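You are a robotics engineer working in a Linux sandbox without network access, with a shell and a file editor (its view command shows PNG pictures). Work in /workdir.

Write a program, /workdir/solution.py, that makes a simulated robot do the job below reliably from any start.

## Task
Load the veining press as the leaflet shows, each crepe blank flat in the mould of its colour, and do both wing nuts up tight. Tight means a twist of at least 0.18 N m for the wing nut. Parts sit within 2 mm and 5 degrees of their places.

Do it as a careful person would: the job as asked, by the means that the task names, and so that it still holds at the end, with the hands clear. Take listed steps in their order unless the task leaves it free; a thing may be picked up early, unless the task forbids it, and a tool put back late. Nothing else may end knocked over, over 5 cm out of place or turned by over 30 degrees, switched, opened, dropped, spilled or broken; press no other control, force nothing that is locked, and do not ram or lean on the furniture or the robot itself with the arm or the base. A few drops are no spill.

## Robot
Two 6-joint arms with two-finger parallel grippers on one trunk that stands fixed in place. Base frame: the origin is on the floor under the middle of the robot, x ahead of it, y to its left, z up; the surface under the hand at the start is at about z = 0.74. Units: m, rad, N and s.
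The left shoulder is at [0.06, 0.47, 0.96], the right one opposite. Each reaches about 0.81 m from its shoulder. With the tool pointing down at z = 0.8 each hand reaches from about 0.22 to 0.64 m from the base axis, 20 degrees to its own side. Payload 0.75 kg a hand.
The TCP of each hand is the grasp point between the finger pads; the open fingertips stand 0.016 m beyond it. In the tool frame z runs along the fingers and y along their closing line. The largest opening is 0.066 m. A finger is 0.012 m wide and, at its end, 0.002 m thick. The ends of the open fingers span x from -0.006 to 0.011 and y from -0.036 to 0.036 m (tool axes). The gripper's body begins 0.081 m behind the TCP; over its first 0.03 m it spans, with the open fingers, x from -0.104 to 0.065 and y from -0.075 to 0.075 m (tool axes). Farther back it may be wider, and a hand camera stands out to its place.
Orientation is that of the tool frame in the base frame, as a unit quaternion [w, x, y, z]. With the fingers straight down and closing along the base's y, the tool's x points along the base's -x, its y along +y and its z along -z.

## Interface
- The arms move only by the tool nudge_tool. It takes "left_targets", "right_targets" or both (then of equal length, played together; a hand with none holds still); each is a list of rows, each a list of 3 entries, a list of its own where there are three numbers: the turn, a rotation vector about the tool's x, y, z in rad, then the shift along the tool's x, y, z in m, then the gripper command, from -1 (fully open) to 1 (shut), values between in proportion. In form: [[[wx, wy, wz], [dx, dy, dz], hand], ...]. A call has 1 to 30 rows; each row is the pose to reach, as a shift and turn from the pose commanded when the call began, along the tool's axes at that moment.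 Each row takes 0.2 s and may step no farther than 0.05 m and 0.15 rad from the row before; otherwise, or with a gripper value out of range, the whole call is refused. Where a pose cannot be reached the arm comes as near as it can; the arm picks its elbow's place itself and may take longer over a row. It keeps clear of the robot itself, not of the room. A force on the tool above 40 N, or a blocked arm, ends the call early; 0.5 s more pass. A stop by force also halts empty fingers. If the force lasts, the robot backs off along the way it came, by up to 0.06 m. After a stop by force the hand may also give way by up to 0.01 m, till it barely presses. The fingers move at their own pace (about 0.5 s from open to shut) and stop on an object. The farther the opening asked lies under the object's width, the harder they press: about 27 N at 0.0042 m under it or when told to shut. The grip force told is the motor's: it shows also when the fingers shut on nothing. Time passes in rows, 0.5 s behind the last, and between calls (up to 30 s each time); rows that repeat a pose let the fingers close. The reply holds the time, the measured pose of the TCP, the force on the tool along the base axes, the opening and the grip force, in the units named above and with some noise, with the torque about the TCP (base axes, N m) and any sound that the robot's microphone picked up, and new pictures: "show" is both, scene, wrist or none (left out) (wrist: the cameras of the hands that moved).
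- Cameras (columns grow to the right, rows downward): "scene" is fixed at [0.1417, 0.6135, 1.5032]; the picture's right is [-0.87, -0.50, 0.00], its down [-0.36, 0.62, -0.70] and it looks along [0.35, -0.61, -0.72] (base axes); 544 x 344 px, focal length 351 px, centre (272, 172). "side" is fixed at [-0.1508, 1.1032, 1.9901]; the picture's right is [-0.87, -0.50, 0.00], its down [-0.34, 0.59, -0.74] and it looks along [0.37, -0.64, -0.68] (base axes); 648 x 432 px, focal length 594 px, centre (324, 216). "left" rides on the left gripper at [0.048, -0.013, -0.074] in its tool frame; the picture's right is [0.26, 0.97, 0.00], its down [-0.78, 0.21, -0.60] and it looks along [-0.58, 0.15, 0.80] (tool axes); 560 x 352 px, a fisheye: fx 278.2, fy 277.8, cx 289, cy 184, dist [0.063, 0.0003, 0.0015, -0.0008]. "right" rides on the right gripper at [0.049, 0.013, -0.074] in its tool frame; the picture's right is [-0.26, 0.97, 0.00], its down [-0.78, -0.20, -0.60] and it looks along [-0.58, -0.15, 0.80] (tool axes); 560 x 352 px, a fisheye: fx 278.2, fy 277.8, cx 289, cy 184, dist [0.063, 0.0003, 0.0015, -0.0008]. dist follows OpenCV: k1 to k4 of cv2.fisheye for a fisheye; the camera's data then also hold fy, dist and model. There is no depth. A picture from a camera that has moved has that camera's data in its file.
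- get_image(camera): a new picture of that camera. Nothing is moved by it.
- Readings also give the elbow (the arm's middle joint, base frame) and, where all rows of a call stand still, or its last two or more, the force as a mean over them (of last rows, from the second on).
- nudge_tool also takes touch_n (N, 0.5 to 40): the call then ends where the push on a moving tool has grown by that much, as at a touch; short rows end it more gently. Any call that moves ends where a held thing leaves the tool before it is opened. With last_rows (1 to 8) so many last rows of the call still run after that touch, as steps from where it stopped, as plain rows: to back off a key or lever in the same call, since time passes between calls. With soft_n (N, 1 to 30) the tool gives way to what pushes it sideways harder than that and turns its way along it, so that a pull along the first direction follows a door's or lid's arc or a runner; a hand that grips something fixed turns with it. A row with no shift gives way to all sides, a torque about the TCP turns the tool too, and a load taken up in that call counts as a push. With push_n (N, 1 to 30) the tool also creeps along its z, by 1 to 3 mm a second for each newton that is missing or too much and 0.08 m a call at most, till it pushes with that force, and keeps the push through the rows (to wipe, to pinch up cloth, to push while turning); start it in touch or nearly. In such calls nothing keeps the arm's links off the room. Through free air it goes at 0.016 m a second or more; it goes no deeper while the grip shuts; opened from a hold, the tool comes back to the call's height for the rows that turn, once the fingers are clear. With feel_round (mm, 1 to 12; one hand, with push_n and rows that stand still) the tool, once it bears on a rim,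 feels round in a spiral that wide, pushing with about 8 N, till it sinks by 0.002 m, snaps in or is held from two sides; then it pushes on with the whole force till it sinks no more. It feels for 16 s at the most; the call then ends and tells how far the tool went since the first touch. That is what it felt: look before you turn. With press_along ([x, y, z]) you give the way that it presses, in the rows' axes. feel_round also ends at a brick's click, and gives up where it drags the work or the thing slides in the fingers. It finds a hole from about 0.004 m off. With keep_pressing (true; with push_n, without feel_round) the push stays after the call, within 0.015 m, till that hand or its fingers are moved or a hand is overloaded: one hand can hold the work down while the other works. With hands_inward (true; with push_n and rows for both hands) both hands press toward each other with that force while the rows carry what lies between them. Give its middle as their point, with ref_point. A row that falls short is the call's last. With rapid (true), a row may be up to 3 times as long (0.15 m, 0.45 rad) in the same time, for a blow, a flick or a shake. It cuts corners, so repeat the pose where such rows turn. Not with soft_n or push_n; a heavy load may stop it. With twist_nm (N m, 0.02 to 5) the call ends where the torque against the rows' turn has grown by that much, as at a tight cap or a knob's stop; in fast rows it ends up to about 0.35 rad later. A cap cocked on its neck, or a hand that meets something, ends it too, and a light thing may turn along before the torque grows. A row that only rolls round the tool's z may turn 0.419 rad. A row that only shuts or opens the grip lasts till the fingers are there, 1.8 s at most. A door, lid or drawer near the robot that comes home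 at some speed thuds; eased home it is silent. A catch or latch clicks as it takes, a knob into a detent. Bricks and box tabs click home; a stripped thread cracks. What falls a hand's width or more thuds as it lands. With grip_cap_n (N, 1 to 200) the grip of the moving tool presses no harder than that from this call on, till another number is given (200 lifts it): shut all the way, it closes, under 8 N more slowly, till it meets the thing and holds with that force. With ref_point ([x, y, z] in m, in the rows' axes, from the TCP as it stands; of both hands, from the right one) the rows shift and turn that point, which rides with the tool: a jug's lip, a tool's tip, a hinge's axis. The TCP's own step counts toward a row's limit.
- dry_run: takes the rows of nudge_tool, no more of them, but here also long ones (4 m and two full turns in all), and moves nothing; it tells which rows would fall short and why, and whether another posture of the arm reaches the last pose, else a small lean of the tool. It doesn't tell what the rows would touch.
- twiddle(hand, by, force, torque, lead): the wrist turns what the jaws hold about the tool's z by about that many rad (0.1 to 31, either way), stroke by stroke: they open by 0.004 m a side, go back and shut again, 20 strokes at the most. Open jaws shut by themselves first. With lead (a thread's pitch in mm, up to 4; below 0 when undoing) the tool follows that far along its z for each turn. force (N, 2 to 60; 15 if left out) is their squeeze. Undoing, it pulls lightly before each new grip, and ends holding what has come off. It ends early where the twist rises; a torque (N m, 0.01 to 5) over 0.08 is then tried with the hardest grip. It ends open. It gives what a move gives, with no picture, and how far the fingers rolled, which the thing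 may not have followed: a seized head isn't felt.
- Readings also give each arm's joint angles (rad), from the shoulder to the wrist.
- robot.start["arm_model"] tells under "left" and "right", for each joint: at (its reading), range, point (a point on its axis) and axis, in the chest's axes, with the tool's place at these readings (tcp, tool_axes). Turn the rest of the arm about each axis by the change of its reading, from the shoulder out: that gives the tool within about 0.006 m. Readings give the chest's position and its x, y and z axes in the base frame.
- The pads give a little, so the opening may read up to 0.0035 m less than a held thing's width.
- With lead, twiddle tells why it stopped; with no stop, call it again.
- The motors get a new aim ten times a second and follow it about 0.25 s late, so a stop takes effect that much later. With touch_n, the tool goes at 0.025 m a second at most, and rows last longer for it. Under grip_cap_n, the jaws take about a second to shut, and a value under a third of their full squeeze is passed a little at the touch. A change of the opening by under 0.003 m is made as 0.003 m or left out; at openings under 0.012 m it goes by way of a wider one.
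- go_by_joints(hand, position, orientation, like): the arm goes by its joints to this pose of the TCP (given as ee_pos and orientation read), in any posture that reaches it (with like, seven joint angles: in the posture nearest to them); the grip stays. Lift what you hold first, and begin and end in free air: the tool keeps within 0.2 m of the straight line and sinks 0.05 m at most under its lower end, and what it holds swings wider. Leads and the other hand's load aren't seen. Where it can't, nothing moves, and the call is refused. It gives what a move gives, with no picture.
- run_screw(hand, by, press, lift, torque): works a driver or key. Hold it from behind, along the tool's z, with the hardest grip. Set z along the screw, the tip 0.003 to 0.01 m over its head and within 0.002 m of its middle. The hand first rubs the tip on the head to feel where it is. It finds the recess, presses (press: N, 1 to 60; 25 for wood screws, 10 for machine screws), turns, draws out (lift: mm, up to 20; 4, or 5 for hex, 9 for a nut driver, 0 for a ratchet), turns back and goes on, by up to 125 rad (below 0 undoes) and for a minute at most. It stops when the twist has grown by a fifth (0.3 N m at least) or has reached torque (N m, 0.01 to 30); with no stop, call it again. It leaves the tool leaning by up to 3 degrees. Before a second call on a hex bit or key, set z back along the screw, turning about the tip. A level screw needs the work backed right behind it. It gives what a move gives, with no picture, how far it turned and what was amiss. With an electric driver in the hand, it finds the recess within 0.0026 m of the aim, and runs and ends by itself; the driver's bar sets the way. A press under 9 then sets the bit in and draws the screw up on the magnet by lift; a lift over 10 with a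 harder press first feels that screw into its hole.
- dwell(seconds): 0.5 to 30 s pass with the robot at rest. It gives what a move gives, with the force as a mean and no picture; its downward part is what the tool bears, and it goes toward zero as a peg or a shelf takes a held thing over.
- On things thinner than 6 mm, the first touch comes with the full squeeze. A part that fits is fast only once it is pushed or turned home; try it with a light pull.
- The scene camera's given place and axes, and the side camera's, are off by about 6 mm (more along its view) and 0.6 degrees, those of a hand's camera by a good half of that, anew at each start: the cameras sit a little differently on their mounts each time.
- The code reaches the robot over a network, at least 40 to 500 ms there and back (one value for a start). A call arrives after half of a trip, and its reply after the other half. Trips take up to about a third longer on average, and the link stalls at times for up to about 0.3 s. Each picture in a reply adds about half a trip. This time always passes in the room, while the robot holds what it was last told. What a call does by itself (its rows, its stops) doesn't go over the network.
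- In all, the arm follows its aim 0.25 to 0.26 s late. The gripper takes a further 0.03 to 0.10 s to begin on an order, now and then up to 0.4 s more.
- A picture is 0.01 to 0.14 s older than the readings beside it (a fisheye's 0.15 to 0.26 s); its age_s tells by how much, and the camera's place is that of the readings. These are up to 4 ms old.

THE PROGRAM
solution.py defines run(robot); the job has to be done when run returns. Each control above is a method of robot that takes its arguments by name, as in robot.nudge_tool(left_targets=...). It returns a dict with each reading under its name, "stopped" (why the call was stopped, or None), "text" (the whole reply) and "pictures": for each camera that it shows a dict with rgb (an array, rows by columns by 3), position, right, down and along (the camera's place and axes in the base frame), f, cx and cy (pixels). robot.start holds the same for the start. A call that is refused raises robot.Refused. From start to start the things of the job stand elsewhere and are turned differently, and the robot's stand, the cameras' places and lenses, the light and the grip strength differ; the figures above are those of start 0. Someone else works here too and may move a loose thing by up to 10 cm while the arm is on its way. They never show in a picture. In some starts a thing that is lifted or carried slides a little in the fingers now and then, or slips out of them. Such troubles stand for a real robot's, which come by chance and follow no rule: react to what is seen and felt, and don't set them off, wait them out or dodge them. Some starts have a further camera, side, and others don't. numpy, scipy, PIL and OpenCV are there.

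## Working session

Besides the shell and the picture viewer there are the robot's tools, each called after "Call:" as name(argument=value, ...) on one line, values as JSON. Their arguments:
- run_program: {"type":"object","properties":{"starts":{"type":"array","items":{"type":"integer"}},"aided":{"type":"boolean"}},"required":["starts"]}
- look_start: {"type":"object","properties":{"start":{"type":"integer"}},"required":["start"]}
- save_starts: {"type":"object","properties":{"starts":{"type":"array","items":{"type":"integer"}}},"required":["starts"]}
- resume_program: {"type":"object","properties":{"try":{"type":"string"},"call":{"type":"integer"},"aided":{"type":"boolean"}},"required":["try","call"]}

Start 0 reads:
time: 0.0
left_ee_pos: [0.2783, 0.0794, 1.082]
left_orientation: [-0.005, 0.003, 1.0, 0.011]
left_contact_force: [0.0, -0.5, -0.4]
left_torque: [0.0, 0.01, 0.01]
left_opening: 0.066
left_gripper_force: 0.0
left_joint angles: [1.061, 0.347, 0.0, 1.021, 0.0, 1.796, 1.056]
left_elbow: [0.137, 0.332, 1.2219]
right_ee_pos: [0.4402, -0.3011, 0.9904]
right_orientation: [-0.009, -0.002, 1.0, -0.004]
right_contact_force: [-0.1, -0.6, 0.2]
right_torque: [-0.02, -0.02, 0.03]
right_opening: 0.066
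right_gripper_force: 0.2
right_joint angles: [0.417, 0.222, 0.0, 1.515, 0.002, 1.426, 0.412]
right_elbow: [0.1739, -0.4201, 1.2389]
chest position: [-0.0, -0.0001, 0.9601]
chest axes: [[1.0, 0.0, 0.0], [0.0, 1.0, 0.0], [0.0, 0.0, 1.0]]
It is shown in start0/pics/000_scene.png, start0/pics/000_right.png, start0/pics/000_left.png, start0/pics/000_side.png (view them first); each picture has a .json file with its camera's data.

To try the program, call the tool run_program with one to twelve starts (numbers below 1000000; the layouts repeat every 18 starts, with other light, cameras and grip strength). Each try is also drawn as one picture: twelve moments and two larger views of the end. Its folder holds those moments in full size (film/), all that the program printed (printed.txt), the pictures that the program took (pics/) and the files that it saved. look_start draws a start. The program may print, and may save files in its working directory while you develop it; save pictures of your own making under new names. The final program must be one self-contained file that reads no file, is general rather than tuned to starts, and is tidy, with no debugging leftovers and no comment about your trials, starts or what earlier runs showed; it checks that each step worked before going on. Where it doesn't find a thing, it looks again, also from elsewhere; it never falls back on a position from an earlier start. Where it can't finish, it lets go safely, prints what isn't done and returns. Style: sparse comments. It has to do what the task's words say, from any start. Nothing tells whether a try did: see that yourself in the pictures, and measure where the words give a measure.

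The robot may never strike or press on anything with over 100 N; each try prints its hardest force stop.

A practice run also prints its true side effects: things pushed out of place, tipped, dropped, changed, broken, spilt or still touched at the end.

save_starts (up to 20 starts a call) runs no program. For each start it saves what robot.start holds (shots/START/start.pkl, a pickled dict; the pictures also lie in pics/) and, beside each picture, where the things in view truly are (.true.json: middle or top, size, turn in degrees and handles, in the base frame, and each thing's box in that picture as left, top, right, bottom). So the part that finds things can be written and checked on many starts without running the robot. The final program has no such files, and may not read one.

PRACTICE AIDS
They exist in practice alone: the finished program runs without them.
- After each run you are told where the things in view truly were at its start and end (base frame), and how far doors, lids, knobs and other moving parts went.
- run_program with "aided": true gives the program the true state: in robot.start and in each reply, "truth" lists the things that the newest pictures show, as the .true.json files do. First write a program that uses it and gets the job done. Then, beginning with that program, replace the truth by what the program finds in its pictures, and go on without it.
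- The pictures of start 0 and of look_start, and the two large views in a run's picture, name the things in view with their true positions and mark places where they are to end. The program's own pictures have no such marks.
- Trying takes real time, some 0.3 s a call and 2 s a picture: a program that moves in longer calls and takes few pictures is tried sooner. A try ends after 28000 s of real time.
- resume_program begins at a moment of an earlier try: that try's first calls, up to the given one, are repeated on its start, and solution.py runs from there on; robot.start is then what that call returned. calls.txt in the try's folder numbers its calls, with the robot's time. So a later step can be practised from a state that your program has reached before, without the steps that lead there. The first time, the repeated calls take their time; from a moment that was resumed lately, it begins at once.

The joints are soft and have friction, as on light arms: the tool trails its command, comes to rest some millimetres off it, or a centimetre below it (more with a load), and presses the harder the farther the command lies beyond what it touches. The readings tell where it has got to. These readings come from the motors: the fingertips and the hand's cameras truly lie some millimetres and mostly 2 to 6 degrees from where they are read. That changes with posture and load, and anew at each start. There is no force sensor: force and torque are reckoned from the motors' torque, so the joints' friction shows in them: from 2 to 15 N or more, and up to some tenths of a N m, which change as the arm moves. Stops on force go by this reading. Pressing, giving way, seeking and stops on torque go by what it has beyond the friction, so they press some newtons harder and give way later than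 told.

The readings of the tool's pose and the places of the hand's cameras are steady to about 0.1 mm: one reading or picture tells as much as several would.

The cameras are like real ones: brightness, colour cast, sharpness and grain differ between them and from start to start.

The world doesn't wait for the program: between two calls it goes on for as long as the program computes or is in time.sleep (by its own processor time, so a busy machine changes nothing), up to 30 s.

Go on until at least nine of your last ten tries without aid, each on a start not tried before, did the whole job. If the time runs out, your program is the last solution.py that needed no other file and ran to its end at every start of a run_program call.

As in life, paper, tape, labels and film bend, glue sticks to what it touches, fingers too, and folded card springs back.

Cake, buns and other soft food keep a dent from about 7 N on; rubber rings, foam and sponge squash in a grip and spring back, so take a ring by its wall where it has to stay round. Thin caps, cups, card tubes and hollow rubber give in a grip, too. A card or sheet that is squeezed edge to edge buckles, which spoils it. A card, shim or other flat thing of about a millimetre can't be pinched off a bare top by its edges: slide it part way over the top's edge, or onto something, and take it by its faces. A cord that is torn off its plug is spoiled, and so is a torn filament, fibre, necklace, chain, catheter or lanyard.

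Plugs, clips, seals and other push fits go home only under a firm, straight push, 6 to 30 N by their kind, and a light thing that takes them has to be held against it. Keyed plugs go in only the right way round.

```bash
cd /workdir; ls -laR . | head -50; for f in start0/pics/*.json; do echo $f; cat $f; echo; done; nproc; python3 -V
```

```text
.:
total 16
drwxr-xr-x  4 agent agent 4096 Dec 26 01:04 .
drwxr-xr-x 22 root  root  4096 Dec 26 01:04 ..
drwxr-xr-x  2 agent agent 4096 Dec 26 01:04 pics
drwxr-xr-x  3 agent agent 4096 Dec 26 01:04 start0

./pics:
total 8
drwxr-xr-x 2 agent agent 4096 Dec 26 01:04 .
drwxr-xr-x 4 agent agent 4096 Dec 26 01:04 ..

./start0:
total 12
drwxr-xr-x 3 agent agent 4096 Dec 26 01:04 .
drwxr-xr-x 4 agent agent 4096 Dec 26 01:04 ..
drwxr-xr-x 2 agent agent 4096 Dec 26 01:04 pics

./start0/pics:
total 1216
drwxr-xr-x 2 agent agent   4096 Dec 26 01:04 .
drwxr-xr-x 3 agent agent   4096 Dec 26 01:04 ..
-rw-r--r-- 1 agent agent    272 Jan  1  1970 000_left.json
-rw-r--r-- 1 agent agent 274561 Jan  1  1970 000_left.png
-rw-r--r-- 1 agent agent    275 Jan  1  1970 000_right.json
-rw-r--r-- 1 agent agent 246531 Jan  1  1970 000_right.png
-rw-r--r-- 1 agent agent    199 Jan  1  1970 000_scene.json
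-rw-r--r-- 1 agent agent 304294 Jan  1  1970 000_scene.png
-rw-r--r-- 1 agent agent    199 Jan  1  1970 000_side.json
-rw-r--r-- 1 agent agent 384770 Jan  1  1970 000_side.png
start0/pics/000_left.json
{"position": [0.2307, 0.065, 1.1555], "right": [-0.2514, 0.9676, 0.0205], "down": [0.7821, 0.1906, 0.5933], "along": [0.5702, 0.1652, -0.8047], "f": 278.2, "cx": 289.0, "cy": 184.0, "fy": 277.8, "dist": [0.063, 0.0003, 0.0015, -0.0008], "model": "fisheye", "age_s": 0.212}
start0/pics/000_right.json
{"position": [0.3915, -0.2878, 1.0646], "right": [0.252, 0.9676, -0.0123], "down": [0.7861, -0.1973, 0.5857], "along": [0.5644, -0.1573, -0.8104], "f": 278.2, "cx": 289.0, "cy": 184.0, "fy": 277.8, "dist": [0.063, 0.0003, 0.0015, -0.0008], "model": "fisheye", "age_s": 0.253}
start0/pics/000_scene.json
{"position": [0.1417, 0.6135, 1.5032], "right": [-0.8679, -0.4967, 0.0], "down": [-0.3558, 0.6216, -0.6979], "along": [0.3466, -0.6057, -0.7162], "f": 351.2, "cx": 272.0, "cy": 172.0, "age_s": 0.032}
start0/pics/000_side.json
{"position": [-0.1508, 1.1032, 1.9901], "right": [-0.8666, -0.4989, 0.0], "down": [-0.3369, 0.5852, -0.7376], "along": [0.368, -0.6392, -0.6753], "f": 593.5, "cx": 324.0, "cy": 216.0, "age_s": 0.036}
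2
Python 3.13.15
```

View /workdir/start0/pics/000_scene.png

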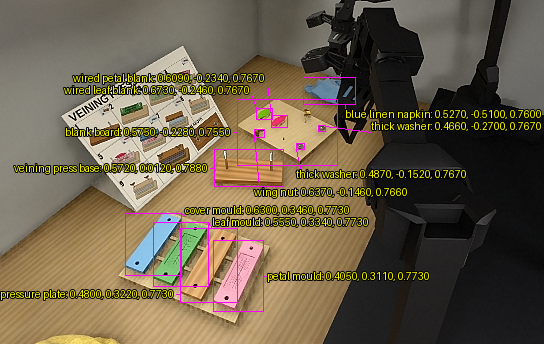

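View /workdir/start0/pics/000_side.png

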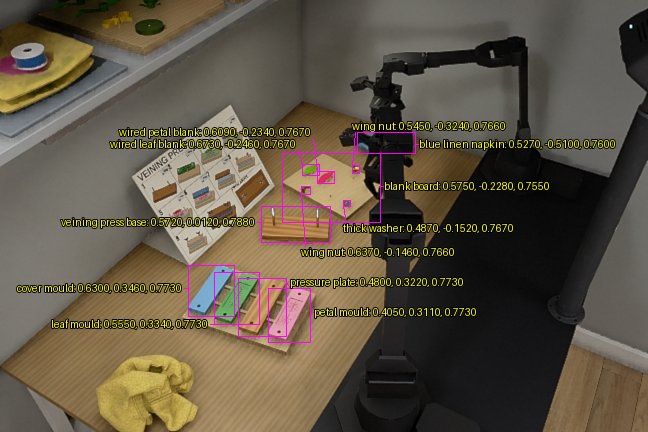

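View /workdir/start0/pics/000_left.png

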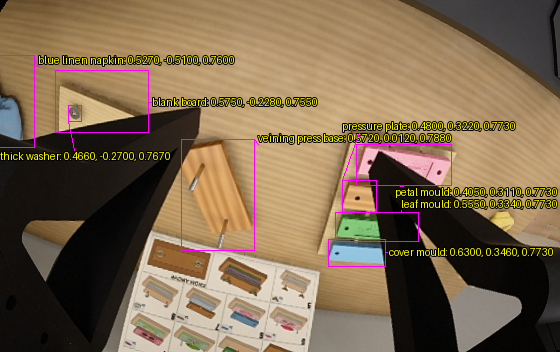

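View /workdir/start0/pics/000_right.png

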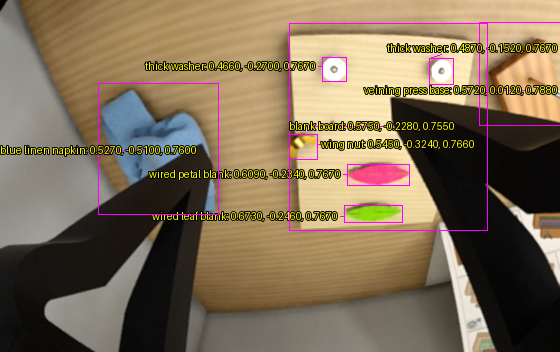

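Call:
save_starts(starts=[0,1,2,3,4,5,6,7,8,9,10,11,12,13,14,15,16,17])

```text
shots/0: start.pkl, pics/000_scene.true.json, pics/000_right.true.json, pics/000_left.true.json, pics/000_side.true.json
shots/1: start.pkl, pics/000_scene.true.json, pics/000_right.true.json, pics/000_left.true.json, pics/000_side.true.json
shots/2: start.pkl, pics/000_scene.true.json, pics/000_right.true.json, pics/000_left.true.json, pics/000_side.true.json
shots/3: start.pkl, pics/000_scene.true.json, pics/000_right.true.json, pics/000_left.true.json, pics/000_side.true.json
shots/4: start.pkl, pics/000_scene.true.json, pics/000_right.true.json, pics/000_left.true.json, pics/000_side.true.json
shots/5: start.pkl, pics/000_scene.true.json, pics/000_right.true.json, pics/000_left.true.json, pics/000_side.true.json
shots/6: start.pkl, pics/000_scene.true.json, pics/000_right.true.json, pics/000_left.true.json, pics/000_side.true.json
shots/7: start.pkl, pics/000_scene.true.json, pics/000_right.true.json, pics/000_left.true.json, pics/000_side.true.json
shots/8: start.pkl, pics/000_scene.true.json, pics/000_right.true.json, pics/000_left.true.json, pics/000_side.true.json
shots/9: start.pkl, pics/000_scene.true.json, pics/000_right.true.json, pics/000_left.true.json, pics/000_side.true.json
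shots/10: start.pkl, pics/000_scene.true.json, pics/000_right.true.json, pics/000_left.true.json, pics/000_side.true.json
shots/11: start.pkl, pics/000_scene.true.json, pics/000_right.true.json, pics/000_left.true.json, pics/000_side.true.json
shots/12: start.pkl, pics/000_scene.true.json, pics/000_right.true.json, pics/000_left.true.json, pics/000_side.true.json
shots/13: start.pkl, pics/000_scene.true.json, pics/000_right.true.json, pics/000_left.true.json, pics/000_side.true.json
shots/14: start.pkl, pics/000_scene.true.json, pics/000_right.true.json, pics/000_left.true.json, pics/000_side.true.json
shots/15: start.pkl, pics/000_scene.true.json, pics/000_right.true.json, pics/000_left.true.json, pics/000_side.true.json
shots/16: start.pkl, pics/000_scene.true.json, pics/000_right.true.json, pics/000_left.true.json, pics/000_side.true.json
shots/17: start.pkl, pics/000_scene.true.json, pics/000_right.true.json, pics/000_left.true.json, pics/000_side.true.json
```

Call:
look_start(start=1)

```text
time: 0.0
left_ee_pos: [0.2807, 0.0728, 1.0843]
left_orientation: [-0.006, 0.001, 1.0, 0.01]
left_contact_force: [-0.7, 0.2, 0.1]
left_torque: [0.02, -0.02, 0.03]
left_opening: 0.0659
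left_gripper_force: 0.0
left_joint angles: [1.063, 0.382, 0.0, 0.962, 0.002, 1.822, 1.061]
left_elbow: [0.141, 0.324, 1.2158]
right_ee_pos: [0.3476, -0.2314, 0.9814]
right_orientation: [-0.007, -0.002, 1.0, -0.006]
right_contact_force: [0.2, 0.1, -0.4]
right_torque: [0.0, 0.0, 0.04]
right_opening: 0.0659
right_gripper_force: 0.0
right_joint angles: [0.693, 0.089, 0.0, 1.724, 0.0, 1.347, 0.688]
right_elbow: [0.126, -0.415, 1.2529]
chest position: [-0.0001, -0.0001, 0.9599]
chest axes: [[1.0, 0.0004, 0.0], [-0.0004, 1.0, 0.0], [0.0, 0.0, 1.0]]
pictures: runs/002_start1/pics/000_scene.png, runs/002_start1/pics/000_right.png, runs/002_start1/pics/000_left.png, runs/002_start1/pics/000_side.png
```

```bash
cd /workdir; ls shots/0/pics; cat shots/0/pics/000_side.true.json; echo; python3 -c "
import pickle
d=pickle.load(open('shots/0/start.pkl','rb'))
for k,v in d.items():
    if k=='pictures':
        for c,p in v.items(): print(c,{a:(b.shape if hasattr(b,'shape') and b.ndim>1 else b) for a,b in p.items()})
    else: print(k,v)
"; pip list 2>/dev/null
```

```text
000_left.json
000_left.png
000_left.true.json
000_right.json
000_right.png
000_right.true.json
000_scene.json
000_scene.png
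000_scene.true.json
000_side.json
000_side.png
000_side.true.json
{"time_s": 0.0, "things": [{"name": "veining press base", "centre": [0.572, 0.012, 0.788], "size": [0.2, 0.09, 0.096], "yaw": 27.0, "tilt": 0, "foot_top_z": [0.74, 0.836], "box": [261, 206, 330, 242]}, {"name": "leaf mould", "centre": [0.555, 0.334, 0.773], "size": [0.16, 0.05, 0.014], "yaw": -81.0, "tilt": 0, "foot_top_z": [0.766, 0.78], "box": [214, 272, 259, 324]}, {"name": "wired leaf blank", "centre": [0.673, -0.246, 0.767], "size": [0.084, 0.03, 0.003], "yaw": -100.0, "tilt": 0, "foot_top_z": [0.766, 0.769], "box": [302, 164, 319, 175]}, {"name": "petal mould", "centre": [0.405, 0.311, 0.773], "size": [0.16, 0.05, 0.014], "yaw": -81.0, "tilt": 0, "foot_top_z": [0.766, 0.78], "box": [268, 288, 310, 342]}, {"name": "wired petal blank", "centre": [0.609, -0.234, 0.767], "size": [0.084, 0.03, 0.003], "yaw": -100.0, "tilt": 0, "foot_top_z": [0.766, 0.769], "box": [317, 171, 334, 183]}, {"name": "cover mould", "centre": [0.63, 0.346, 0.773], "size": [0.16, 0.05, 0.014], "yaw": -81.0, "tilt": 0, "foot_top_z": [0.766, 0.78], "box": [188, 265, 234, 316]}, {"name": "pressure plate", "centre": [0.48, 0.322, 0.773], "size": [0.176, 0.052, 0.014], "yaw": -81.0, "tilt": 0, "foot_top_z": [0.766, 0.78], "box": [238, 278, 286, 336]}, {"name": "thick washer", "centre": [0.487, -0.152, 0.767], "size": [0.024, 0.024, 0.003], "yaw": -100.0, "tilt": 0, "foot_top_z": [0.766, 0.769], "box": [343, 200, 350, 206]}, {"name": "thick washer", "centre": [0.466, -0.27, 0.767], "size": [0.024, 0.024, 0.003], "yaw": -100.0, "tilt": 0, "foot_top_z": [0.766, 0.769]}, {"name": "wing nut", "centre": [0.637, -0.146, 0.766], "size": [0.039, 0.016, 0.021], "yaw": -91.0, "tilt": 90, "foot_top_z": [0.758, 0.774], "box": [301, 186, 310, 194]},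 {"name": "wing nut", "centre": [0.545, -0.324, 0.766], "size": [0.039, 0.016, 0.021], "yaw": 115.0, "tilt": 90, "foot_top_z": [0.758, 0.774], "box": [352, 165, 359, 173]}, {"name": "blank board", "centre": [0.575, -0.228, 0.755], "size": [0.21, 0.27, 0.031], "yaw": -100.0, "tilt": 0, "foot_top_z": [0.74, 0.771], "box": [282, 153, 380, 222]}, {"name": "blue linen napkin", "centre": [0.527, -0.51, 0.76], "corners": [[0.432, -0.561, 0.753], [0.572, -0.572, 0.763], [0.643, -0.487, 0.741], [0.475, -0.452, 0.754]], "top_z": 0.799, "own_corners": [[0.514, -0.512, 0.741], [0.455, -0.566, 0.741], [0.544, -0.542, 0.787], [0.643, -0.487, 0.741]], "lies_open": 0.16, "box": [357, 132, 415, 153]}]}
stopped None
text time: 0.0
left_ee_pos: [0.2783, 0.0794, 1.082]
left_orientation: [-0.005, 0.003, 1.0, 0.011]
left_contact_force: [0.0, -0.5, -0.4]
left_torque: [0.0, 0.01, 0.01]
left_opening: 0.066
left_gripper_force: 0.0
left_joint angles: [1.061, 0.347, 0.0, 1.021, 0.0, 1.796, 1.056]
left_elbow: [0.137, 0.332, 1.2219]
right_ee_pos: [0.4402, -0.3011, 0.9904]
right_orientation: [-0.009, -0.002, 1.0, -0.004]
right_contact_force: [-0.1, -0.6, 0.2]
right_torque: [-0.02, -0.02, 0.03]
right_opening: 0.066
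right_gripper_force: 0.2
right_joint angles: [0.417, 0.222, 0.0, 1.515, 0.002, 1.426, 0.412]
right_elbow: [0.1739, -0.4201, 1.2389]
chest position: [-0.0, -0.0001, 0.9601]
chest axes: [[1.0, 0.0, 0.0], [0.0, 1.0, 0.0], [0.0, 0.0, 1.0]]
time 0.0
left_ee_pos [0.2783, 0.0794, 1.082]
left_orientation [-0.005, 0.003, 1.0, 0.011]
left_contact_force [0.0, -0.5, -0.4]
left_torque [0.0, 0.01, 0.01]
left_opening 0.066
left_gripper_force 0.0
left_joint angles [1.061, 0.347, 0.0, 1.021, 0.0, 1.796, 1.056]
left_elbow [0.137, 0.332, 1.2219]
right_ee_pos [0.4402, -0.3011, 0.9904]
right_orientation [-0.009, -0.002, 1.0, -0.004]
right_contact_force [-0.1, -0.6, 0.2]
right_torque [-0.02, -0.02, 0.03]
right_opening 0.066
right_gripper_force 0.2
right_joint angles [0.417, 0.222, 0.0, 1.515, 0.002, 1.426, 0.412]
right_elbow [0.1739, -0.4201, 1.2389]
chest position [-0.0, -0.0001, 0.9601]
chest axes [[1.0, 0.0, 0.0], [0.0, 1.0, 0.0], [0.0, 0.0, 1.0]]
scene {'position': array([0.1417, 0.6135, 1.5032]), 'right': array([-0.8679, -0.4967,  0.    ]), 'down': array([-0.3558,  0.6216, -0.6979]), 'along': array([ 0.3466, -0.6057, -0.7162]), 'f': 351.2, 'cx': 272.0, 'cy': 172.0, 'age_s': 0.032, 'rgb': (344, 544, 3)}
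right {'position': array([ 0.3915, -0.2878,  1.0646]), 'right': array([ 0.252 ,  0.9676, -0.0123]), 'down': array([ 0.7861, -0.1973,  0.5857]), 'along': array([ 0.5644, -0.1573, -0.8104]), 'f': 278.2, 'cx': 289.0, 'cy': 184.0, 'fy': 277.8, 'dist': array([ 0.063 ,  0.0003,  0.0015, -0.0008]), 'model': 'fisheye', 'age_s': 0.253, 'rgb': (352, 560, 3)}
left {'position': array([0.2307, 0.065 , 1.1555]), 'right': array([-0.2514,  0.9676,  0.0205]), 'down': array([0.7821, 0.1906, 0.5933]), 'along': array([ 0.5702,  0.1652, -0.8047]), 'f': 278.2, 'cx': 289.0, 'cy': 184.0, 'fy': 277.8, 'dist': array([ 0.063 ,  0.0003,  0.0015, -0.0008]), 'model': 'fisheye', 'age_s': 0.212, 'rgb': (352, 560, 3)}
side {'position': array([-0.1508,  1.1032,  1.9901]), 'right': array([-0.8666, -0.4989,  0.    ]), 'down': array([-0.3369,  0.5852, -0.7376]), 'along': array([ 0.368 , -0.6392, -0.6753]), 'f': 593.5, 'cx': 324.0, 'cy': 216.0, 'age_s': 0.036, 'rgb': (432, 648, 3)}
arm_model {'left': {'at': [1.06099, 0.34819, 0.0, 1.02154, 0.00035, 1.79542, 1.05575], 'range': [[-3.05433, 3.05433], [-1.81514, 1.22173], [0.0, 0.0], [0.03491, 3.10669], [-3.05433, 3.05433], [-1.8326, 2.19911], [-3.05433, 3.05433]], 'point': [[0.06, 0.47, -0.048], [0.06, 0.47, 0.0], [0.06, 0.47, 0.0], [0.1373, 0.3318, 0.2617], [0.2329, 0.1607, 0.3016], [0.2807, 0.0752, 0.3216], [0.2795, 0.0774, 0.2169]], 'axis': [[0.0, 0.0, -1.0], [0.8728, 0.488, 0.0], [0.0, 0.0, 0.0], [0.8728, 0.488, 0.0], [-0.4782, 0.8553, -0.1997], [0.8729, 0.4879, -0.0003], [0.0117, -0.0204, 0.9997]], 'slides': [False, False, False, False, False, False, False], 'tcp': [0.2784, 0.0793, 0.1219], 'tool_axes': [[-0.9999, 0.0045, 0.011], [0.0047, 0.9998, 0.0203], [-0.0109, 0.0204, -0.9997]]}, 'right': {'at': [0.41766, 0.22235, 0.0, 1.51425, 0.00105, 1.42524, 0.4126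], 'range': [[-3.05433, 3.05433], [-1.81514, 1.22173], [0.0, 0.0], [0.03491, 3.10669], [-3.05433, 3.05433], [-1.8326, 2.19911], [-3.05433, 3.05433]], 'point': [[0.06, -0.47, -0.0481], [0.06, -0.47, 0.0], [0.06, -0.47, 0.0], [0.1736, -0.4196, 0.2795], [0.3539, -0.3396, 0.2465], [0.444, -0.2996, 0.23], [0.442, -0.3003, 0.1253]], 'axis': [[0.0, 0.0, 1.0], [-0.4057, 0.914, 0.0], [0.0, 0.0, 0.0], [-0.4057, 0.914, 0.0], [0.9015, 0.4001, -0.165], [-0.4055, 0.9141, 0.0011], [-0.0188, -0.0072, -0.9998]], 'slides': [False, False, False, False, False, False, False], 'tcp': [0.4403, -0.301, 0.0303], 'tool_axes': [[-0.9998, -0.0042, 0.0181], [-0.0043, 1.0, -0.0071], [-0.018, -0.0072, -0.9998]]}}
```

View /workdir/runs/002_start1/pics/000_scene.png

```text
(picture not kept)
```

```bash
cd /workdir; mkdir -p tmp; cat > tmp/mont.py <<'E'
import sys,cv2,numpy as np
def mont(files,out,cols=3,scale=1,labels=None):
    ims=[cv2.imread(f) if isinstance(f,str) else f for f in files]
    ims=[cv2.resize(i,None,fx=scale,fy=scale,interpolation=cv2.INTER_CUBIC) for i in ims]
    h=max(i.shape[0] for i in ims);w=max(i.shape[1] for i in ims)
    rows=(len(ims)+cols-1)//cols
    M=np.zeros((rows*h,cols*w,3),np.uint8)
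    for k,i in enumerate(ims):
        i=i.copy()
        lab=labels[k] if labels else (files[k][-28:] if isinstance(files[k],str) else str(k))
        cv2.putText(i,lab,(3,14),0,0.45,(0,255,255),1)
        M[k//cols*h:k//cols*h+i.shape[0],k%cols*w:k%cols*w+i.shape[1]]=i
    cv2.imwrite(out,M)
if __name__=='__main__':
    mont(sys.argv[4:],sys.argv[1],int(sys.argv[2]),float(sys.argv[3]))
E
python3 tmp/mont.py tmp/m1.png 3 1 $(for i in 0 1 2 3 4 5 6 7 8; do echo shots/$i/pics/000_scene.png; done)
python3 tmp/mont.py tmp/m2.png 3 1 $(for i in 9 10 11 12 13 14 15 16 17; do echo shots/$i/pics/000_scene.png; done)
python3 - <<'E'
import json,glob,pickle
for s in range(18):
    T={}
    for f in glob.glob(f'shots/{s}/pics/*.true.json'):
        for t in json.load(open(f))['things']:
            T[(t['name'],tuple(t['centre']))]=t
    d=pickle.load(open(f'shots/{s}/start.pkl','rb'))
    print('---',s,list(d['pictures']),d['left_ee_pos'],d['right_ee_pos'],d['chest position'], d['pictures']['scene']['position'])
    for k in sorted(T):
        t=T[k]
        if 'napkin' in k[0]: continue
        print('  ',k[0],t['centre'],t.get('size'),t.get('yaw'),t.get('tilt'))
E
```

```text
--- 0 ['scene', 'right', 'left', 'side'] [0.2783, 0.0794, 1.082] [0.4402, -0.3011, 0.9904] [-0.0, -0.0001, 0.9601] [0.1417 0.6135 1.5032]
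   blank board [0.575, -0.228, 0.755] [0.21, 0.27, 0.031] -100.0 0
   cover mould [0.63, 0.346, 0.773] [0.16, 0.05, 0.014] -81.0 0
   leaf mould [0.555, 0.334, 0.773] [0.16, 0.05, 0.014] -81.0 0
   petal mould [0.405, 0.311, 0.773] [0.16, 0.05, 0.014] -81.0 0
   pressure plate [0.48, 0.322, 0.773] [0.176, 0.052, 0.014] -81.0 0
   thick washer [0.466, -0.27, 0.767] [0.024, 0.024, 0.003] -100.0 0
   thick washer [0.487, -0.152, 0.767] [0.024, 0.024, 0.003] -100.0 0
   veining press base [0.572, 0.012, 0.788] [0.2, 0.09, 0.096] 27.0 0
   wing nut [0.545, -0.324, 0.766] [0.039, 0.016, 0.021] 115.0 90
   wing nut [0.637, -0.146, 0.766] [0.039, 0.016, 0.021] -91.0 90
   wired leaf blank [0.673, -0.246, 0.767] [0.084, 0.03, 0.003] -100.0 0
   wired petal blank [0.609, -0.234, 0.767] [0.084, 0.03, 0.003] -100.0 0
--- 1 ['scene', 'right', 'left', 'side'] [0.2807, 0.0728, 1.0843] [0.3476, -0.2314, 0.9814] [-0.0001, -0.0001, 0.9599] [0.0741 0.6539 1.4399]
   blank board [0.582, -0.205, 0.755] [0.21, 0.27, 0.031] -90.0 0
   cover mould [0.64, 0.383, 0.773] [0.16, 0.05, 0.014] -86.0 0
   leaf mould [0.564, 0.377, 0.773] [0.16, 0.05, 0.014] -86.0 0
   petal mould [0.412, 0.366, 0.773] [0.16, 0.05, 0.014] -86.0 0
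   pressure plate [0.488, 0.371, 0.773] [0.176, 0.052, 0.014] -86.0 0
   thick washer [0.481, -0.145, 0.767] [0.024, 0.024, 0.003] -90.0 0
   thick washer [0.482, -0.265, 0.767] [0.024, 0.024, 0.003] -90.0 0
   veining press base [0.534, 0.103, 0.788] [0.2, 0.09, 0.096] -11.0 0
   wing nut [0.51, -0.302, 0.766] [0.039, 0.016, 0.021] -11.0 90
   wing nut [0.532, -0.089, 0.75] [0.039, 0.016, 0.021] 25.0 0
   wired leaf blank [0.682, -0.205, 0.767] [0.084, 0.03, 0.003] -90.0 0
   wired petal blank [0.617, -0.205, 0.767] [0.084, 0.03, 0.003] -90.0 0
--- 2 ['scene', 'right', 'left', 'side'] [0.3492, 0.0479, 0.9553] [0.4582, -0.3109, 0.9947] [-0.0001, -0.0001, 0.96] [0.2613 0.5465 1.5135]
   blank board [0.577, -0.273, 0.755] [0.21, 0.27, 0.031] -88.0 0
   cover mould [0.674, 0.233, 0.773] [0.16, 0.05, 0.014] -87.0 0
   leaf mould [0.598, 0.229, 0.773] [0.16, 0.05, 0.014] -87.0 0
   mould board [0.56, 0.227, 0.753] [0.2, 0.296, 0.026] -87.0 0
   petal mould [0.446, 0.221, 0.773] [0.16, 0.05, 0.014] -87.0 0
   pressure plate [0.522, 0.225, 0.773] [0.176, 0.052, 0.014] -87.0 0
   thick washer [0.474, -0.217, 0.767] [0.024, 0.024, 0.003] -88.0 0
   thick washer [0.479, -0.337, 0.767] [0.024, 0.024, 0.003] -88.0 0
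   veining press base [0.496, -0.048, 0.788] [0.2, 0.09, 0.096] 35.0 0
   wing nut [0.541, -0.394, 0.75] [0.039, 0.016, 0.021] -179.0 0
   wing nut [0.693, -0.334, 0.766] [0.039, 0.016, 0.021] -175.0 90
   wired leaf blank [0.677, -0.269, 0.767] [0.084, 0.03, 0.003] -88.0 0
   wired petal blank [0.612, -0.272, 0.767] [0.084, 0.03, 0.003] -88.0 0
--- 3 ['scene', 'right', 'left', 'side'] [0.3482, 0.0548, 0.9935] [0.4314, -0.4206, 1.0577] [-0.0, -0.0001, 0.9601] [0.3179 0.7096 1.4658]
   blank board [0.587, -0.328, 0.755] [0.21, 0.27, 0.031] -92.0 0
   cover mould [0.644, 0.316, 0.773] [0.16, 0.05, 0.014] -73.0 0
   leaf mould [0.571, 0.293, 0.773] [0.16, 0.05, 0.014] -73.0 0
   mould board [0.535, 0.282, 0.753] [0.2, 0.296, 0.026] -73.0 0
   petal mould [0.426, 0.248, 0.773] [0.16, 0.05, 0.014] -73.0 0
   pressure plate [0.499, 0.27, 0.773] [0.176, 0.052, 0.014] -73.0 0
   thick washer [0.486, -0.385, 0.767] [0.024, 0.024, 0.003] -92.0 0
   thick washer [0.489, -0.265, 0.767] [0.024, 0.024, 0.003] -92.0 0
   veining press base [0.501, -0.02, 0.788] [0.2, 0.09, 0.096] -9.0 0
   wing nut [0.556, -0.352, 0.766] [0.039, 0.016, 0.021] -143.0 90
   wing nut [0.619, -0.454, 0.748] [0.039, 0.016, 0.021] 7.0 90
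   wired leaf blank [0.687, -0.331, 0.767] [0.084, 0.03, 0.003] -92.0 0
   wired petal blank [0.622, -0.329, 0.767] [0.084, 0.03, 0.003] -92.0 0
--- 4 ['scene', 'right', 'left', 'side'] [0.3835, 0.6288, 0.9454] [0.449, -0.3048, 0.9913] [-0.0001, 0.0, 0.9601] [0.2316 0.7885 1.6264]
   blank board [0.58, -0.322, 0.755] [0.21, 0.27, 0.031] -85.0 0
   cover mould [0.685, 0.247, 0.773] [0.16, 0.05, 0.014] -92.0 0
   leaf mould [0.609, 0.249, 0.773] [0.16, 0.05, 0.014] -92.0 0
   petal mould [0.457, 0.254, 0.773] [0.16, 0.05, 0.014] -92.0 0
   pressure plate [0.533, 0.252, 0.773] [0.176, 0.052, 0.014] -92.0 0
   thick washer [0.475, -0.27, 0.767] [0.024, 0.024, 0.003] -85.0 0
   thick washer [0.485, -0.389, 0.767] [0.024, 0.024, 0.003] -85.0 0
   veining press base [0.576, -0.041, 0.788] [0.2, 0.09, 0.096] 43.0 0
   wing nut [0.531, -0.348, 0.766] [0.039, 0.016, 0.021] 43.0 90
   wing nut [0.602, -0.202, 0.753] [0.039, 0.016, 0.021] -124.0 36
   wired leaf blank [0.68, -0.314, 0.767] [0.084, 0.03, 0.003] -85.0 0
   wired petal blank [0.615, -0.319, 0.767] [0.084, 0.03, 0.003] -85.0 0
   yellow t-shirt [0.568, 0.568, 0.775] None None None
--- 5 ['scene', 'right', 'left', 'side'] [0.3481, 0.0574, 1.0232] [0.3952, -0.3402, 0.9947] [0.0001, -0.0, 0.9598] [0.2815 0.4769 1.6167]
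   blank board [0.581, -0.296, 0.755] [0.21, 0.27, 0.031] -93.0 0
   cover mould [0.63, 0.253, 0.773] [0.16, 0.05, 0.014] -87.0 0
   leaf mould [0.554, 0.249, 0.773] [0.16, 0.05, 0.014] -87.0 0
   mould board [0.516, 0.247, 0.753] [0.2, 0.296, 0.026] -87.0 0
   petal mould [0.402, 0.241, 0.773] [0.16, 0.05, 0.014] -87.0 0
   pressure plate [0.478, 0.245, 0.773] [0.176, 0.052, 0.014] -87.0 0
   thick washer [0.478, -0.351, 0.767] [0.024, 0.024, 0.003] -93.0 0
   thick washer [0.483, -0.231, 0.767] [0.024, 0.024, 0.003] -93.0 0
   veining press base [0.492, -0.022, 0.788] [0.2, 0.09, 0.096] -95.0 0
   wing nut [0.526, -0.377, 0.766] [0.039, 0.016, 0.021] -41.0 90
   wing nut [0.598, -0.45, 0.748] [0.039, 0.016, 0.021] -142.0 90
   wired leaf blank [0.681, -0.3, 0.767] [0.084, 0.03, 0.003] -93.0 0
   wired petal blank [0.616, -0.297, 0.767] [0.084, 0.03, 0.003] -93.0 0
--- 6 ['scene', 'right', 'left', 'side'] [0.3462, 0.0677, 1.0261] [0.4307, -0.4001, 0.9954] [-0.0001, 0.0, 0.9601] [0.2687 0.7141 1.3384]
   blank board [0.584, -0.298, 0.755] [0.21, 0.27, 0.031] -93.0 0
   cover mould [0.645, 0.281, 0.773] [0.16, 0.05, 0.014] -76.0 0
   leaf mould [0.571, 0.263, 0.773] [0.16, 0.05, 0.014] -76.0 0
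   mould board [0.534, 0.253, 0.753] [0.2, 0.296, 0.026] -76.0 0
   petal mould [0.424, 0.225, 0.773] [0.16, 0.05, 0.014] -76.0 0
   pressure plate [0.497, 0.244, 0.773] [0.176, 0.052, 0.014] -76.0 0
   thick washer [0.481, -0.354, 0.767] [0.024, 0.024, 0.003] -93.0 0
   thick washer [0.487, -0.234, 0.767] [0.024, 0.024, 0.003] -93.0 0
   veining press base [0.506, -0.053, 0.788] [0.2, 0.09, 0.096] -166.0 0
   wing nut [0.531, -0.396, 0.766] [0.039, 0.016, 0.021] 170.0 90
   wing nut [0.615, -0.173, 0.748] [0.039, 0.016, 0.021] -40.0 90
   wired leaf blank [0.684, -0.303, 0.767] [0.084, 0.03, 0.003] -93.0 0
   wired petal blank [0.619, -0.3, 0.767] [0.084, 0.03, 0.003] -93.0 0
--- 7 ['scene', 'right', 'left', 'side'] [0.3499, 0.0444, 1.0095] [0.4365, -0.3414, 1.0462] [-0.0001, 0.0001, 0.96] [0.2646 0.447  1.6657]
   blank board [0.591, -0.347, 0.755] [0.21, 0.27, 0.031] -90.0 0
   cover mould [0.643, 0.29, 0.773] [0.16, 0.05, 0.014] -84.0 0
   leaf mould [0.567, 0.282, 0.773] [0.16, 0.05, 0.014] -84.0 0
   mould board [0.529, 0.278, 0.753] [0.2, 0.296, 0.026] -84.0 0
   petal mould [0.416, 0.266, 0.773] [0.16, 0.05, 0.014] -84.0 0
   pressure plate [0.492, 0.274, 0.773] [0.176, 0.052, 0.014] -84.0 0
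   thick washer [0.491, -0.407, 0.767] [0.024, 0.024, 0.003] -90.0 0
   thick washer [0.491, -0.287, 0.767] [0.024, 0.024, 0.003] -90.0 0
   veining press base [0.591, 0.035, 0.788] [0.2, 0.09, 0.096] -55.0 0
   wing nut [0.511, -0.357, 0.766] [0.039, 0.016, 0.021] 68.0 90
   wing nut [0.608, -0.166, 0.748] [0.039, 0.016, 0.021] -178.0 90
   wired leaf blank [0.691, -0.347, 0.767] [0.084, 0.03, 0.003] -90.0 0
   wired petal blank [0.626, -0.347, 0.767] [0.084, 0.03, 0.003] -90.0 0
--- 8 ['scene', 'right', 'left', 'side'] [0.2868, 0.0367, 1.0377] [0.3526, -0.3013, 0.9947] [-0.0, 0.0, 0.9601] [ 0.334  -0.5846  1.6366]
   blank board [0.577, -0.301, 0.755] [0.21, 0.27, 0.031] -84.0 0
   cover mould [0.631, 0.291, 0.773] [0.16, 0.05, 0.014] -78.0 0
   leaf mould [0.557, 0.275, 0.773] [0.16, 0.05, 0.014] -78.0 0
   mould board [0.519, 0.267, 0.753] [0.2, 0.296, 0.026] -78.0 0
   petal mould [0.408, 0.244, 0.773] [0.16, 0.05, 0.014] -78.0 0
   pressure plate [0.482, 0.26, 0.773] [0.176, 0.052, 0.014] -78.0 0
   thick washer [0.472, -0.251, 0.767] [0.024, 0.024, 0.003] -84.0 0
   thick washer [0.483, -0.371, 0.767] [0.024, 0.024, 0.003] -84.0 0
   veining press base [0.581, 0.029, 0.788] [0.2, 0.09, 0.096] 179.0 0
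   wing nut [0.55, -0.407, 0.766] [0.039, 0.016, 0.021] -66.0 90
   wing nut [0.714, -0.369, 0.766] [0.039, 0.016, 0.021] -135.0 90
   wired leaf blank [0.676, -0.292, 0.767] [0.084, 0.03, 0.003] -84.0 0
   wired petal blank [0.612, -0.298, 0.767] [0.084, 0.03, 0.003] -84.0 0
--- 9 ['scene', 'right', 'left', 'side'] [0.3512, 0.0359, 1.0065] [0.4365, -0.2601, 0.9899] [-0.0001, 0.0001, 0.9601] [0.3136 0.6998 1.3884]
   blank board [0.578, -0.261, 0.755] [0.21, 0.27, 0.031] -92.0 0
   cover mould [0.636, 0.248, 0.773] [0.16, 0.05, 0.014] -96.0 0
   leaf mould [0.56, 0.256, 0.773] [0.16, 0.05, 0.014] -96.0 0
   mould board [0.523, 0.26, 0.753] [0.2, 0.296, 0.026] -96.0 0
   petal mould [0.409, 0.273, 0.773] [0.16, 0.05, 0.014] -96.0 0
   pressure plate [0.485, 0.264, 0.773] [0.176, 0.052, 0.014] -96.0 0
   thick washer [0.476, -0.318, 0.767] [0.024, 0.024, 0.003] -92.0 0
   thick washer [0.48, -0.198, 0.767] [0.024, 0.024, 0.003] -92.0 0
   veining press base [0.526, 0.013, 0.788] [0.2, 0.09, 0.096] -151.0 0
   wing nut [0.556, -0.337, 0.766] [0.039, 0.016, 0.021] -55.0 90
   wing nut [0.679, -0.136, 0.747] [0.039, 0.016, 0.021] -23.0 122
   wired leaf blank [0.678, -0.264, 0.767] [0.084, 0.03, 0.003] -92.0 0
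   wired petal blank [0.613, -0.262, 0.767] [0.084, 0.03, 0.003] -92.0 0
--- 10 ['scene', 'right', 'left', 'side'] [0.3377, 0.1037, 0.9962] [0.2619, -0.1238, 1.0739] [-0.0, -0.0001, 0.9601] [ 0.0944 -0.4075  1.6189]
   cover mould [0.627, 0.333, 0.773] [0.16, 0.05, 0.014] -109.0 0
   leaf mould [0.555, 0.358, 0.773] [0.16, 0.05, 0.014] -109.0 0
   mould board [0.52, 0.371, 0.753] [0.2, 0.296, 0.026] -109.0 0
   petal mould [0.412, 0.408, 0.773] [0.16, 0.05, 0.014] -109.0 0
   pressure plate [0.484, 0.383, 0.773] [0.176, 0.052, 0.014] -109.0 0
   thick washer [0.485, -0.265, 0.767] [0.024, 0.024, 0.003] -90.0 0
   thick washer [0.485, -0.145, 0.767] [0.024, 0.024, 0.003] -90.0 0
   veining press base [0.612, 0.074, 0.788] [0.2, 0.09, 0.096] 66.0 0
   wing nut [0.55, -0.265, 0.768] [0.039, 0.016, 0.021] -90.0 0
   wing nut [0.593, -0.347, 0.748] [0.039, 0.016, 0.021] -122.0 90
   wired leaf blank [0.685, -0.205, 0.767] [0.084, 0.03, 0.003] -90.0 0
   wired petal blank [0.62, -0.205, 0.767] [0.084, 0.03, 0.003] -90.0 0
--- 11 ['scene', 'right', 'left', 'side'] [0.3494, 0.0485, 0.9866] [0.3381, -0.2457, 1.0681] [0.0002, -0.0001, 0.9602] [0.3937 0.994  1.653 ]
   blank board [0.576, -0.335, 0.755] [0.21, 0.27, 0.031] -99.0 0
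   cover mould [0.669, 0.288, 0.773] [0.16, 0.05, 0.014] -89.0 0
   leaf mould [0.593, 0.287, 0.773] [0.16, 0.05, 0.014] -89.0 0
   mould board [0.555, 0.286, 0.753] [0.2, 0.296, 0.026] -89.0 0
   petal mould [0.441, 0.284, 0.773] [0.16, 0.05, 0.014] -89.0 0
   pressure plate [0.517, 0.285, 0.773] [0.176, 0.052, 0.014] -89.0 0
   thick washer [0.468, -0.379, 0.767] [0.024, 0.024, 0.003] -99.0 0
   thick washer [0.487, -0.26, 0.767] [0.024, 0.024, 0.003] -99.0 0
   veining press base [0.53, -0.037, 0.788] [0.2, 0.09, 0.096] 9.0 0
   wing nut [0.518, -0.328, 0.766] [0.039, 0.016, 0.021] 93.0 90
   wing nut [0.596, -0.433, 0.766] [0.039, 0.016, 0.021] 122.0 90
   wired leaf blank [0.675, -0.351, 0.767] [0.084, 0.03, 0.003] -99.0 0
   wired petal blank [0.61, -0.341, 0.767] [0.084, 0.03, 0.003] -99.0 0
--- 12 ['scene', 'right', 'left', 'side'] [0.3496, 0.0452, 0.9552] [0.3997, -0.3882, 1.0511] [-0.0, 0.0001, 0.9601] [0.7174 0.7471 1.3973]
   blank board [0.581, -0.297, 0.755] [0.21, 0.27, 0.031] -89.0 0
   cover mould [0.624, 0.227, 0.773] [0.16, 0.05, 0.014] -117.0 0
   leaf mould [0.556, 0.261, 0.773] [0.16, 0.05, 0.014] -117.0 0
   mould board [0.522, 0.278, 0.753] [0.2, 0.296, 0.026] -117.0 0
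   petal mould [0.42, 0.329, 0.773] [0.16, 0.05, 0.014] -117.0 0
   pressure plate [0.488, 0.295, 0.773] [0.176, 0.052, 0.014] -117.0 0
   thick washer [0.48, -0.238, 0.767] [0.024, 0.024, 0.003] -89.0 0
   thick washer [0.482, -0.358, 0.767] [0.024, 0.024, 0.003] -89.0 0
   veining press base [0.602, -0.088, 0.788] [0.2, 0.09, 0.096] 11.0 0
   wing nut [0.542, -0.318, 0.766] [0.039, 0.016, 0.021] -102.0 90
   wing nut [0.575, -0.22, 0.766] [0.039, 0.016, 0.021] 158.0 90
   wired leaf blank [0.681, -0.296, 0.767] [0.084, 0.03, 0.003] -89.0 0
   wired petal blank [0.616, -0.297, 0.767] [0.084, 0.03, 0.003] -89.0 0
--- 13 ['scene', 'right', 'left', 'side'] [0.2865, 0.0354, 1.0549] [0.3346, -0.2506, 1.0706] [0.0001, -0.0002, 0.9599] [0.1784 0.9199 1.7141]
   blank board [0.586, -0.339, 0.755] [0.21, 0.27, 0.031] -92.0 0
   cover mould [0.624, 0.232, 0.773] [0.16, 0.05, 0.014] -109.0 0
   leaf mould [0.552, 0.257, 0.773] [0.16, 0.05, 0.014] -109.0 0
   mould board [0.516, 0.269, 0.753] [0.2, 0.296, 0.026] -109.0 0
   petal mould [0.408, 0.307, 0.773] [0.16, 0.05, 0.014] -109.0 0
   pressure plate [0.48, 0.282, 0.773] [0.176, 0.052, 0.014] -109.0 0
   thick washer [0.484, -0.395, 0.767] [0.024, 0.024, 0.003] -92.0 0
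   thick washer [0.488, -0.275, 0.767] [0.024, 0.024, 0.003] -92.0 0
   veining press base [0.551, 0.013, 0.788] [0.2, 0.09, 0.096] 16.0 0
   wing nut [0.561, -0.333, 0.766] [0.039, 0.016, 0.021] 82.0 90
   wing nut [0.613, -0.428, 0.766] [0.039, 0.016, 0.021] 155.0 90
   wired leaf blank [0.686, -0.342, 0.767] [0.084, 0.03, 0.003] -92.0 0
   wired petal blank [0.621, -0.34, 0.767] [0.084, 0.03, 0.003] -92.0 0
--- 14 ['scene', 'right', 'left', 'side'] [0.3505, 0.0377, 1.0] [0.3968, -0.2965, 1.0788] [0.0, 0.0001, 0.9598] [0.4762 0.9626 1.6479]
   blank board [0.585, -0.305, 0.755] [0.21, 0.27, 0.031] -90.0 0
   cover mould [0.64, 0.234, 0.773] [0.16, 0.05, 0.014] -101.0 0
   leaf mould [0.565, 0.248, 0.773] [0.16, 0.05, 0.014] -101.0 0
   mould board [0.528, 0.255, 0.753] [0.2, 0.296, 0.026] -101.0 0
   petal mould [0.416, 0.276, 0.773] [0.16, 0.05, 0.014] -101.0 0
   pressure plate [0.491, 0.262, 0.773] [0.176, 0.052, 0.014] -101.0 0
   thick washer [0.485, -0.365, 0.767] [0.024, 0.024, 0.003] -90.0 0
   thick washer [0.485, -0.245, 0.767] [0.024, 0.024, 0.003] -90.0 0
   veining press base [0.562, -0.062, 0.788] [0.2, 0.09, 0.096] 88.0 0
   wing nut [0.521, -0.435, 0.748] [0.039, 0.016, 0.021] -18.0 90
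   wing nut [0.55, -0.365, 0.768] [0.039, 0.016, 0.021] -90.0 0
   wired leaf blank [0.685, -0.305, 0.767] [0.084, 0.03, 0.003] -90.0 0
   wired petal blank [0.62, -0.305, 0.767] [0.084, 0.03, 0.003] -90.0 0
--- 15 ['scene', 'right', 'left', 'side'] [0.3306, 0.1248, 1.0198] [0.3835, -0.1639, 0.98] [-0.0001, -0.0001, 0.96] [ 0.2364 -0.4407  1.597 ]
   blank board [0.585, -0.2, 0.755] [0.21, 0.27, 0.031] -87.0 0
   cover mould [0.632, 0.378, 0.773] [0.16, 0.05, 0.014] -71.0 0
   leaf mould [0.56, 0.353, 0.773] [0.16, 0.05, 0.014] -71.0 0
   mould board [0.525, 0.34, 0.753] [0.2, 0.296, 0.026] -71.0 0
   petal mould [0.417, 0.302, 0.773] [0.16, 0.05, 0.014] -71.0 0
   pressure plate [0.489, 0.328, 0.773] [0.176, 0.052, 0.014] -71.0 0
   thick washer [0.483, -0.145, 0.767] [0.024, 0.024, 0.003] -87.0 0
   thick washer [0.488, -0.265, 0.767] [0.024, 0.024, 0.003] -87.0 0
   veining press base [0.572, 0.102, 0.788] [0.2, 0.09, 0.096] 16.0 0
   wing nut [0.538, -0.315, 0.752] [0.039, 0.016, 0.021] -166.0 63
   wing nut [0.539, -0.238, 0.766] [0.039, 0.016, 0.021] -163.0 90
   wired leaf blank [0.685, -0.195, 0.767] [0.084, 0.03, 0.003] -87.0 0
   wired petal blank [0.62, -0.198, 0.767] [0.084, 0.03, 0.003] -87.0 0
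--- 16 ['scene', 'right', 'left', 'side'] [0.2798, 0.0757, 1.0635] [0.4067, -0.2477, 1.0241] [0.0001, -0.0, 0.9598] [0.0579 0.9382 1.7348]
   blank board [0.576, -0.246, 0.755] [0.21, 0.27, 0.031] -100.0 0
   cover mould [0.647, 0.404, 0.773] [0.16, 0.05, 0.014] -80.0 0
   leaf mould [0.572, 0.391, 0.773] [0.16, 0.05, 0.014] -80.0 0
   petal mould [0.422, 0.364, 0.773] [0.16, 0.05, 0.014] -80.0 0
   pressure plate [0.497, 0.377, 0.773] [0.176, 0.052, 0.014] -80.0 0
   thick washer [0.468, -0.288, 0.767] [0.024, 0.024, 0.003] -100.0 0
   thick washer [0.488, -0.17, 0.767] [0.024, 0.024, 0.003] -100.0 0
   veining press base [0.582, 0.131, 0.788] [0.2, 0.09, 0.096] 10.0 0
   wing nut [0.452, -0.328, 0.766] [0.039, 0.016, 0.021] 155.0 90
   wing nut [0.605, -0.131, 0.751] [0.039, 0.016, 0.021] 48.0 72
   wired leaf blank [0.675, -0.262, 0.767] [0.084, 0.03, 0.003] -100.0 0
   wired petal blank [0.611, -0.251, 0.767] [0.084, 0.03, 0.003] -100.0 0
--- 17 ['scene', 'right', 'left', 'side'] [0.3516, 0.0235, 0.9548] [0.3665, -0.3214, 1.0109] [0.0002, -0.0002, 0.96] [0.1966 0.7024 1.8627]
   blank board [0.575, -0.33, 0.755] [0.21, 0.27, 0.031] -99.0 0
   cover mould [0.68, 0.246, 0.773] [0.16, 0.05, 0.014] -88.0 0
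   leaf mould [0.604, 0.244, 0.773] [0.16, 0.05, 0.014] -88.0 0
   mould board [0.566, 0.242, 0.753] [0.2, 0.296, 0.026] -88.0 0
   petal mould [0.452, 0.238, 0.773] [0.16, 0.05, 0.014] -88.0 0
   pressure plate [0.528, 0.241, 0.773] [0.176, 0.052, 0.014] -88.0 0
   thick washer [0.467, -0.373, 0.767] [0.024, 0.024, 0.003] -99.0 0
   thick washer [0.486, -0.254, 0.767] [0.024, 0.024, 0.003] -99.0 0
   veining press base [0.496, -0.015, 0.788] [0.2, 0.09, 0.096] 132.0 0
   wing nut [0.476, -0.189, 0.748] [0.039, 0.016, 0.021] -147.0 90
   wing nut [0.551, -0.414, 0.766] [0.039, 0.016, 0.021] -145.0 90
   wired leaf blank [0.674, -0.346, 0.767] [0.084, 0.03, 0.003] -99.0 0
   wired petal blank [0.61, -0.335, 0.767] [0.084, 0.03, 0.003] -99.0 0
```

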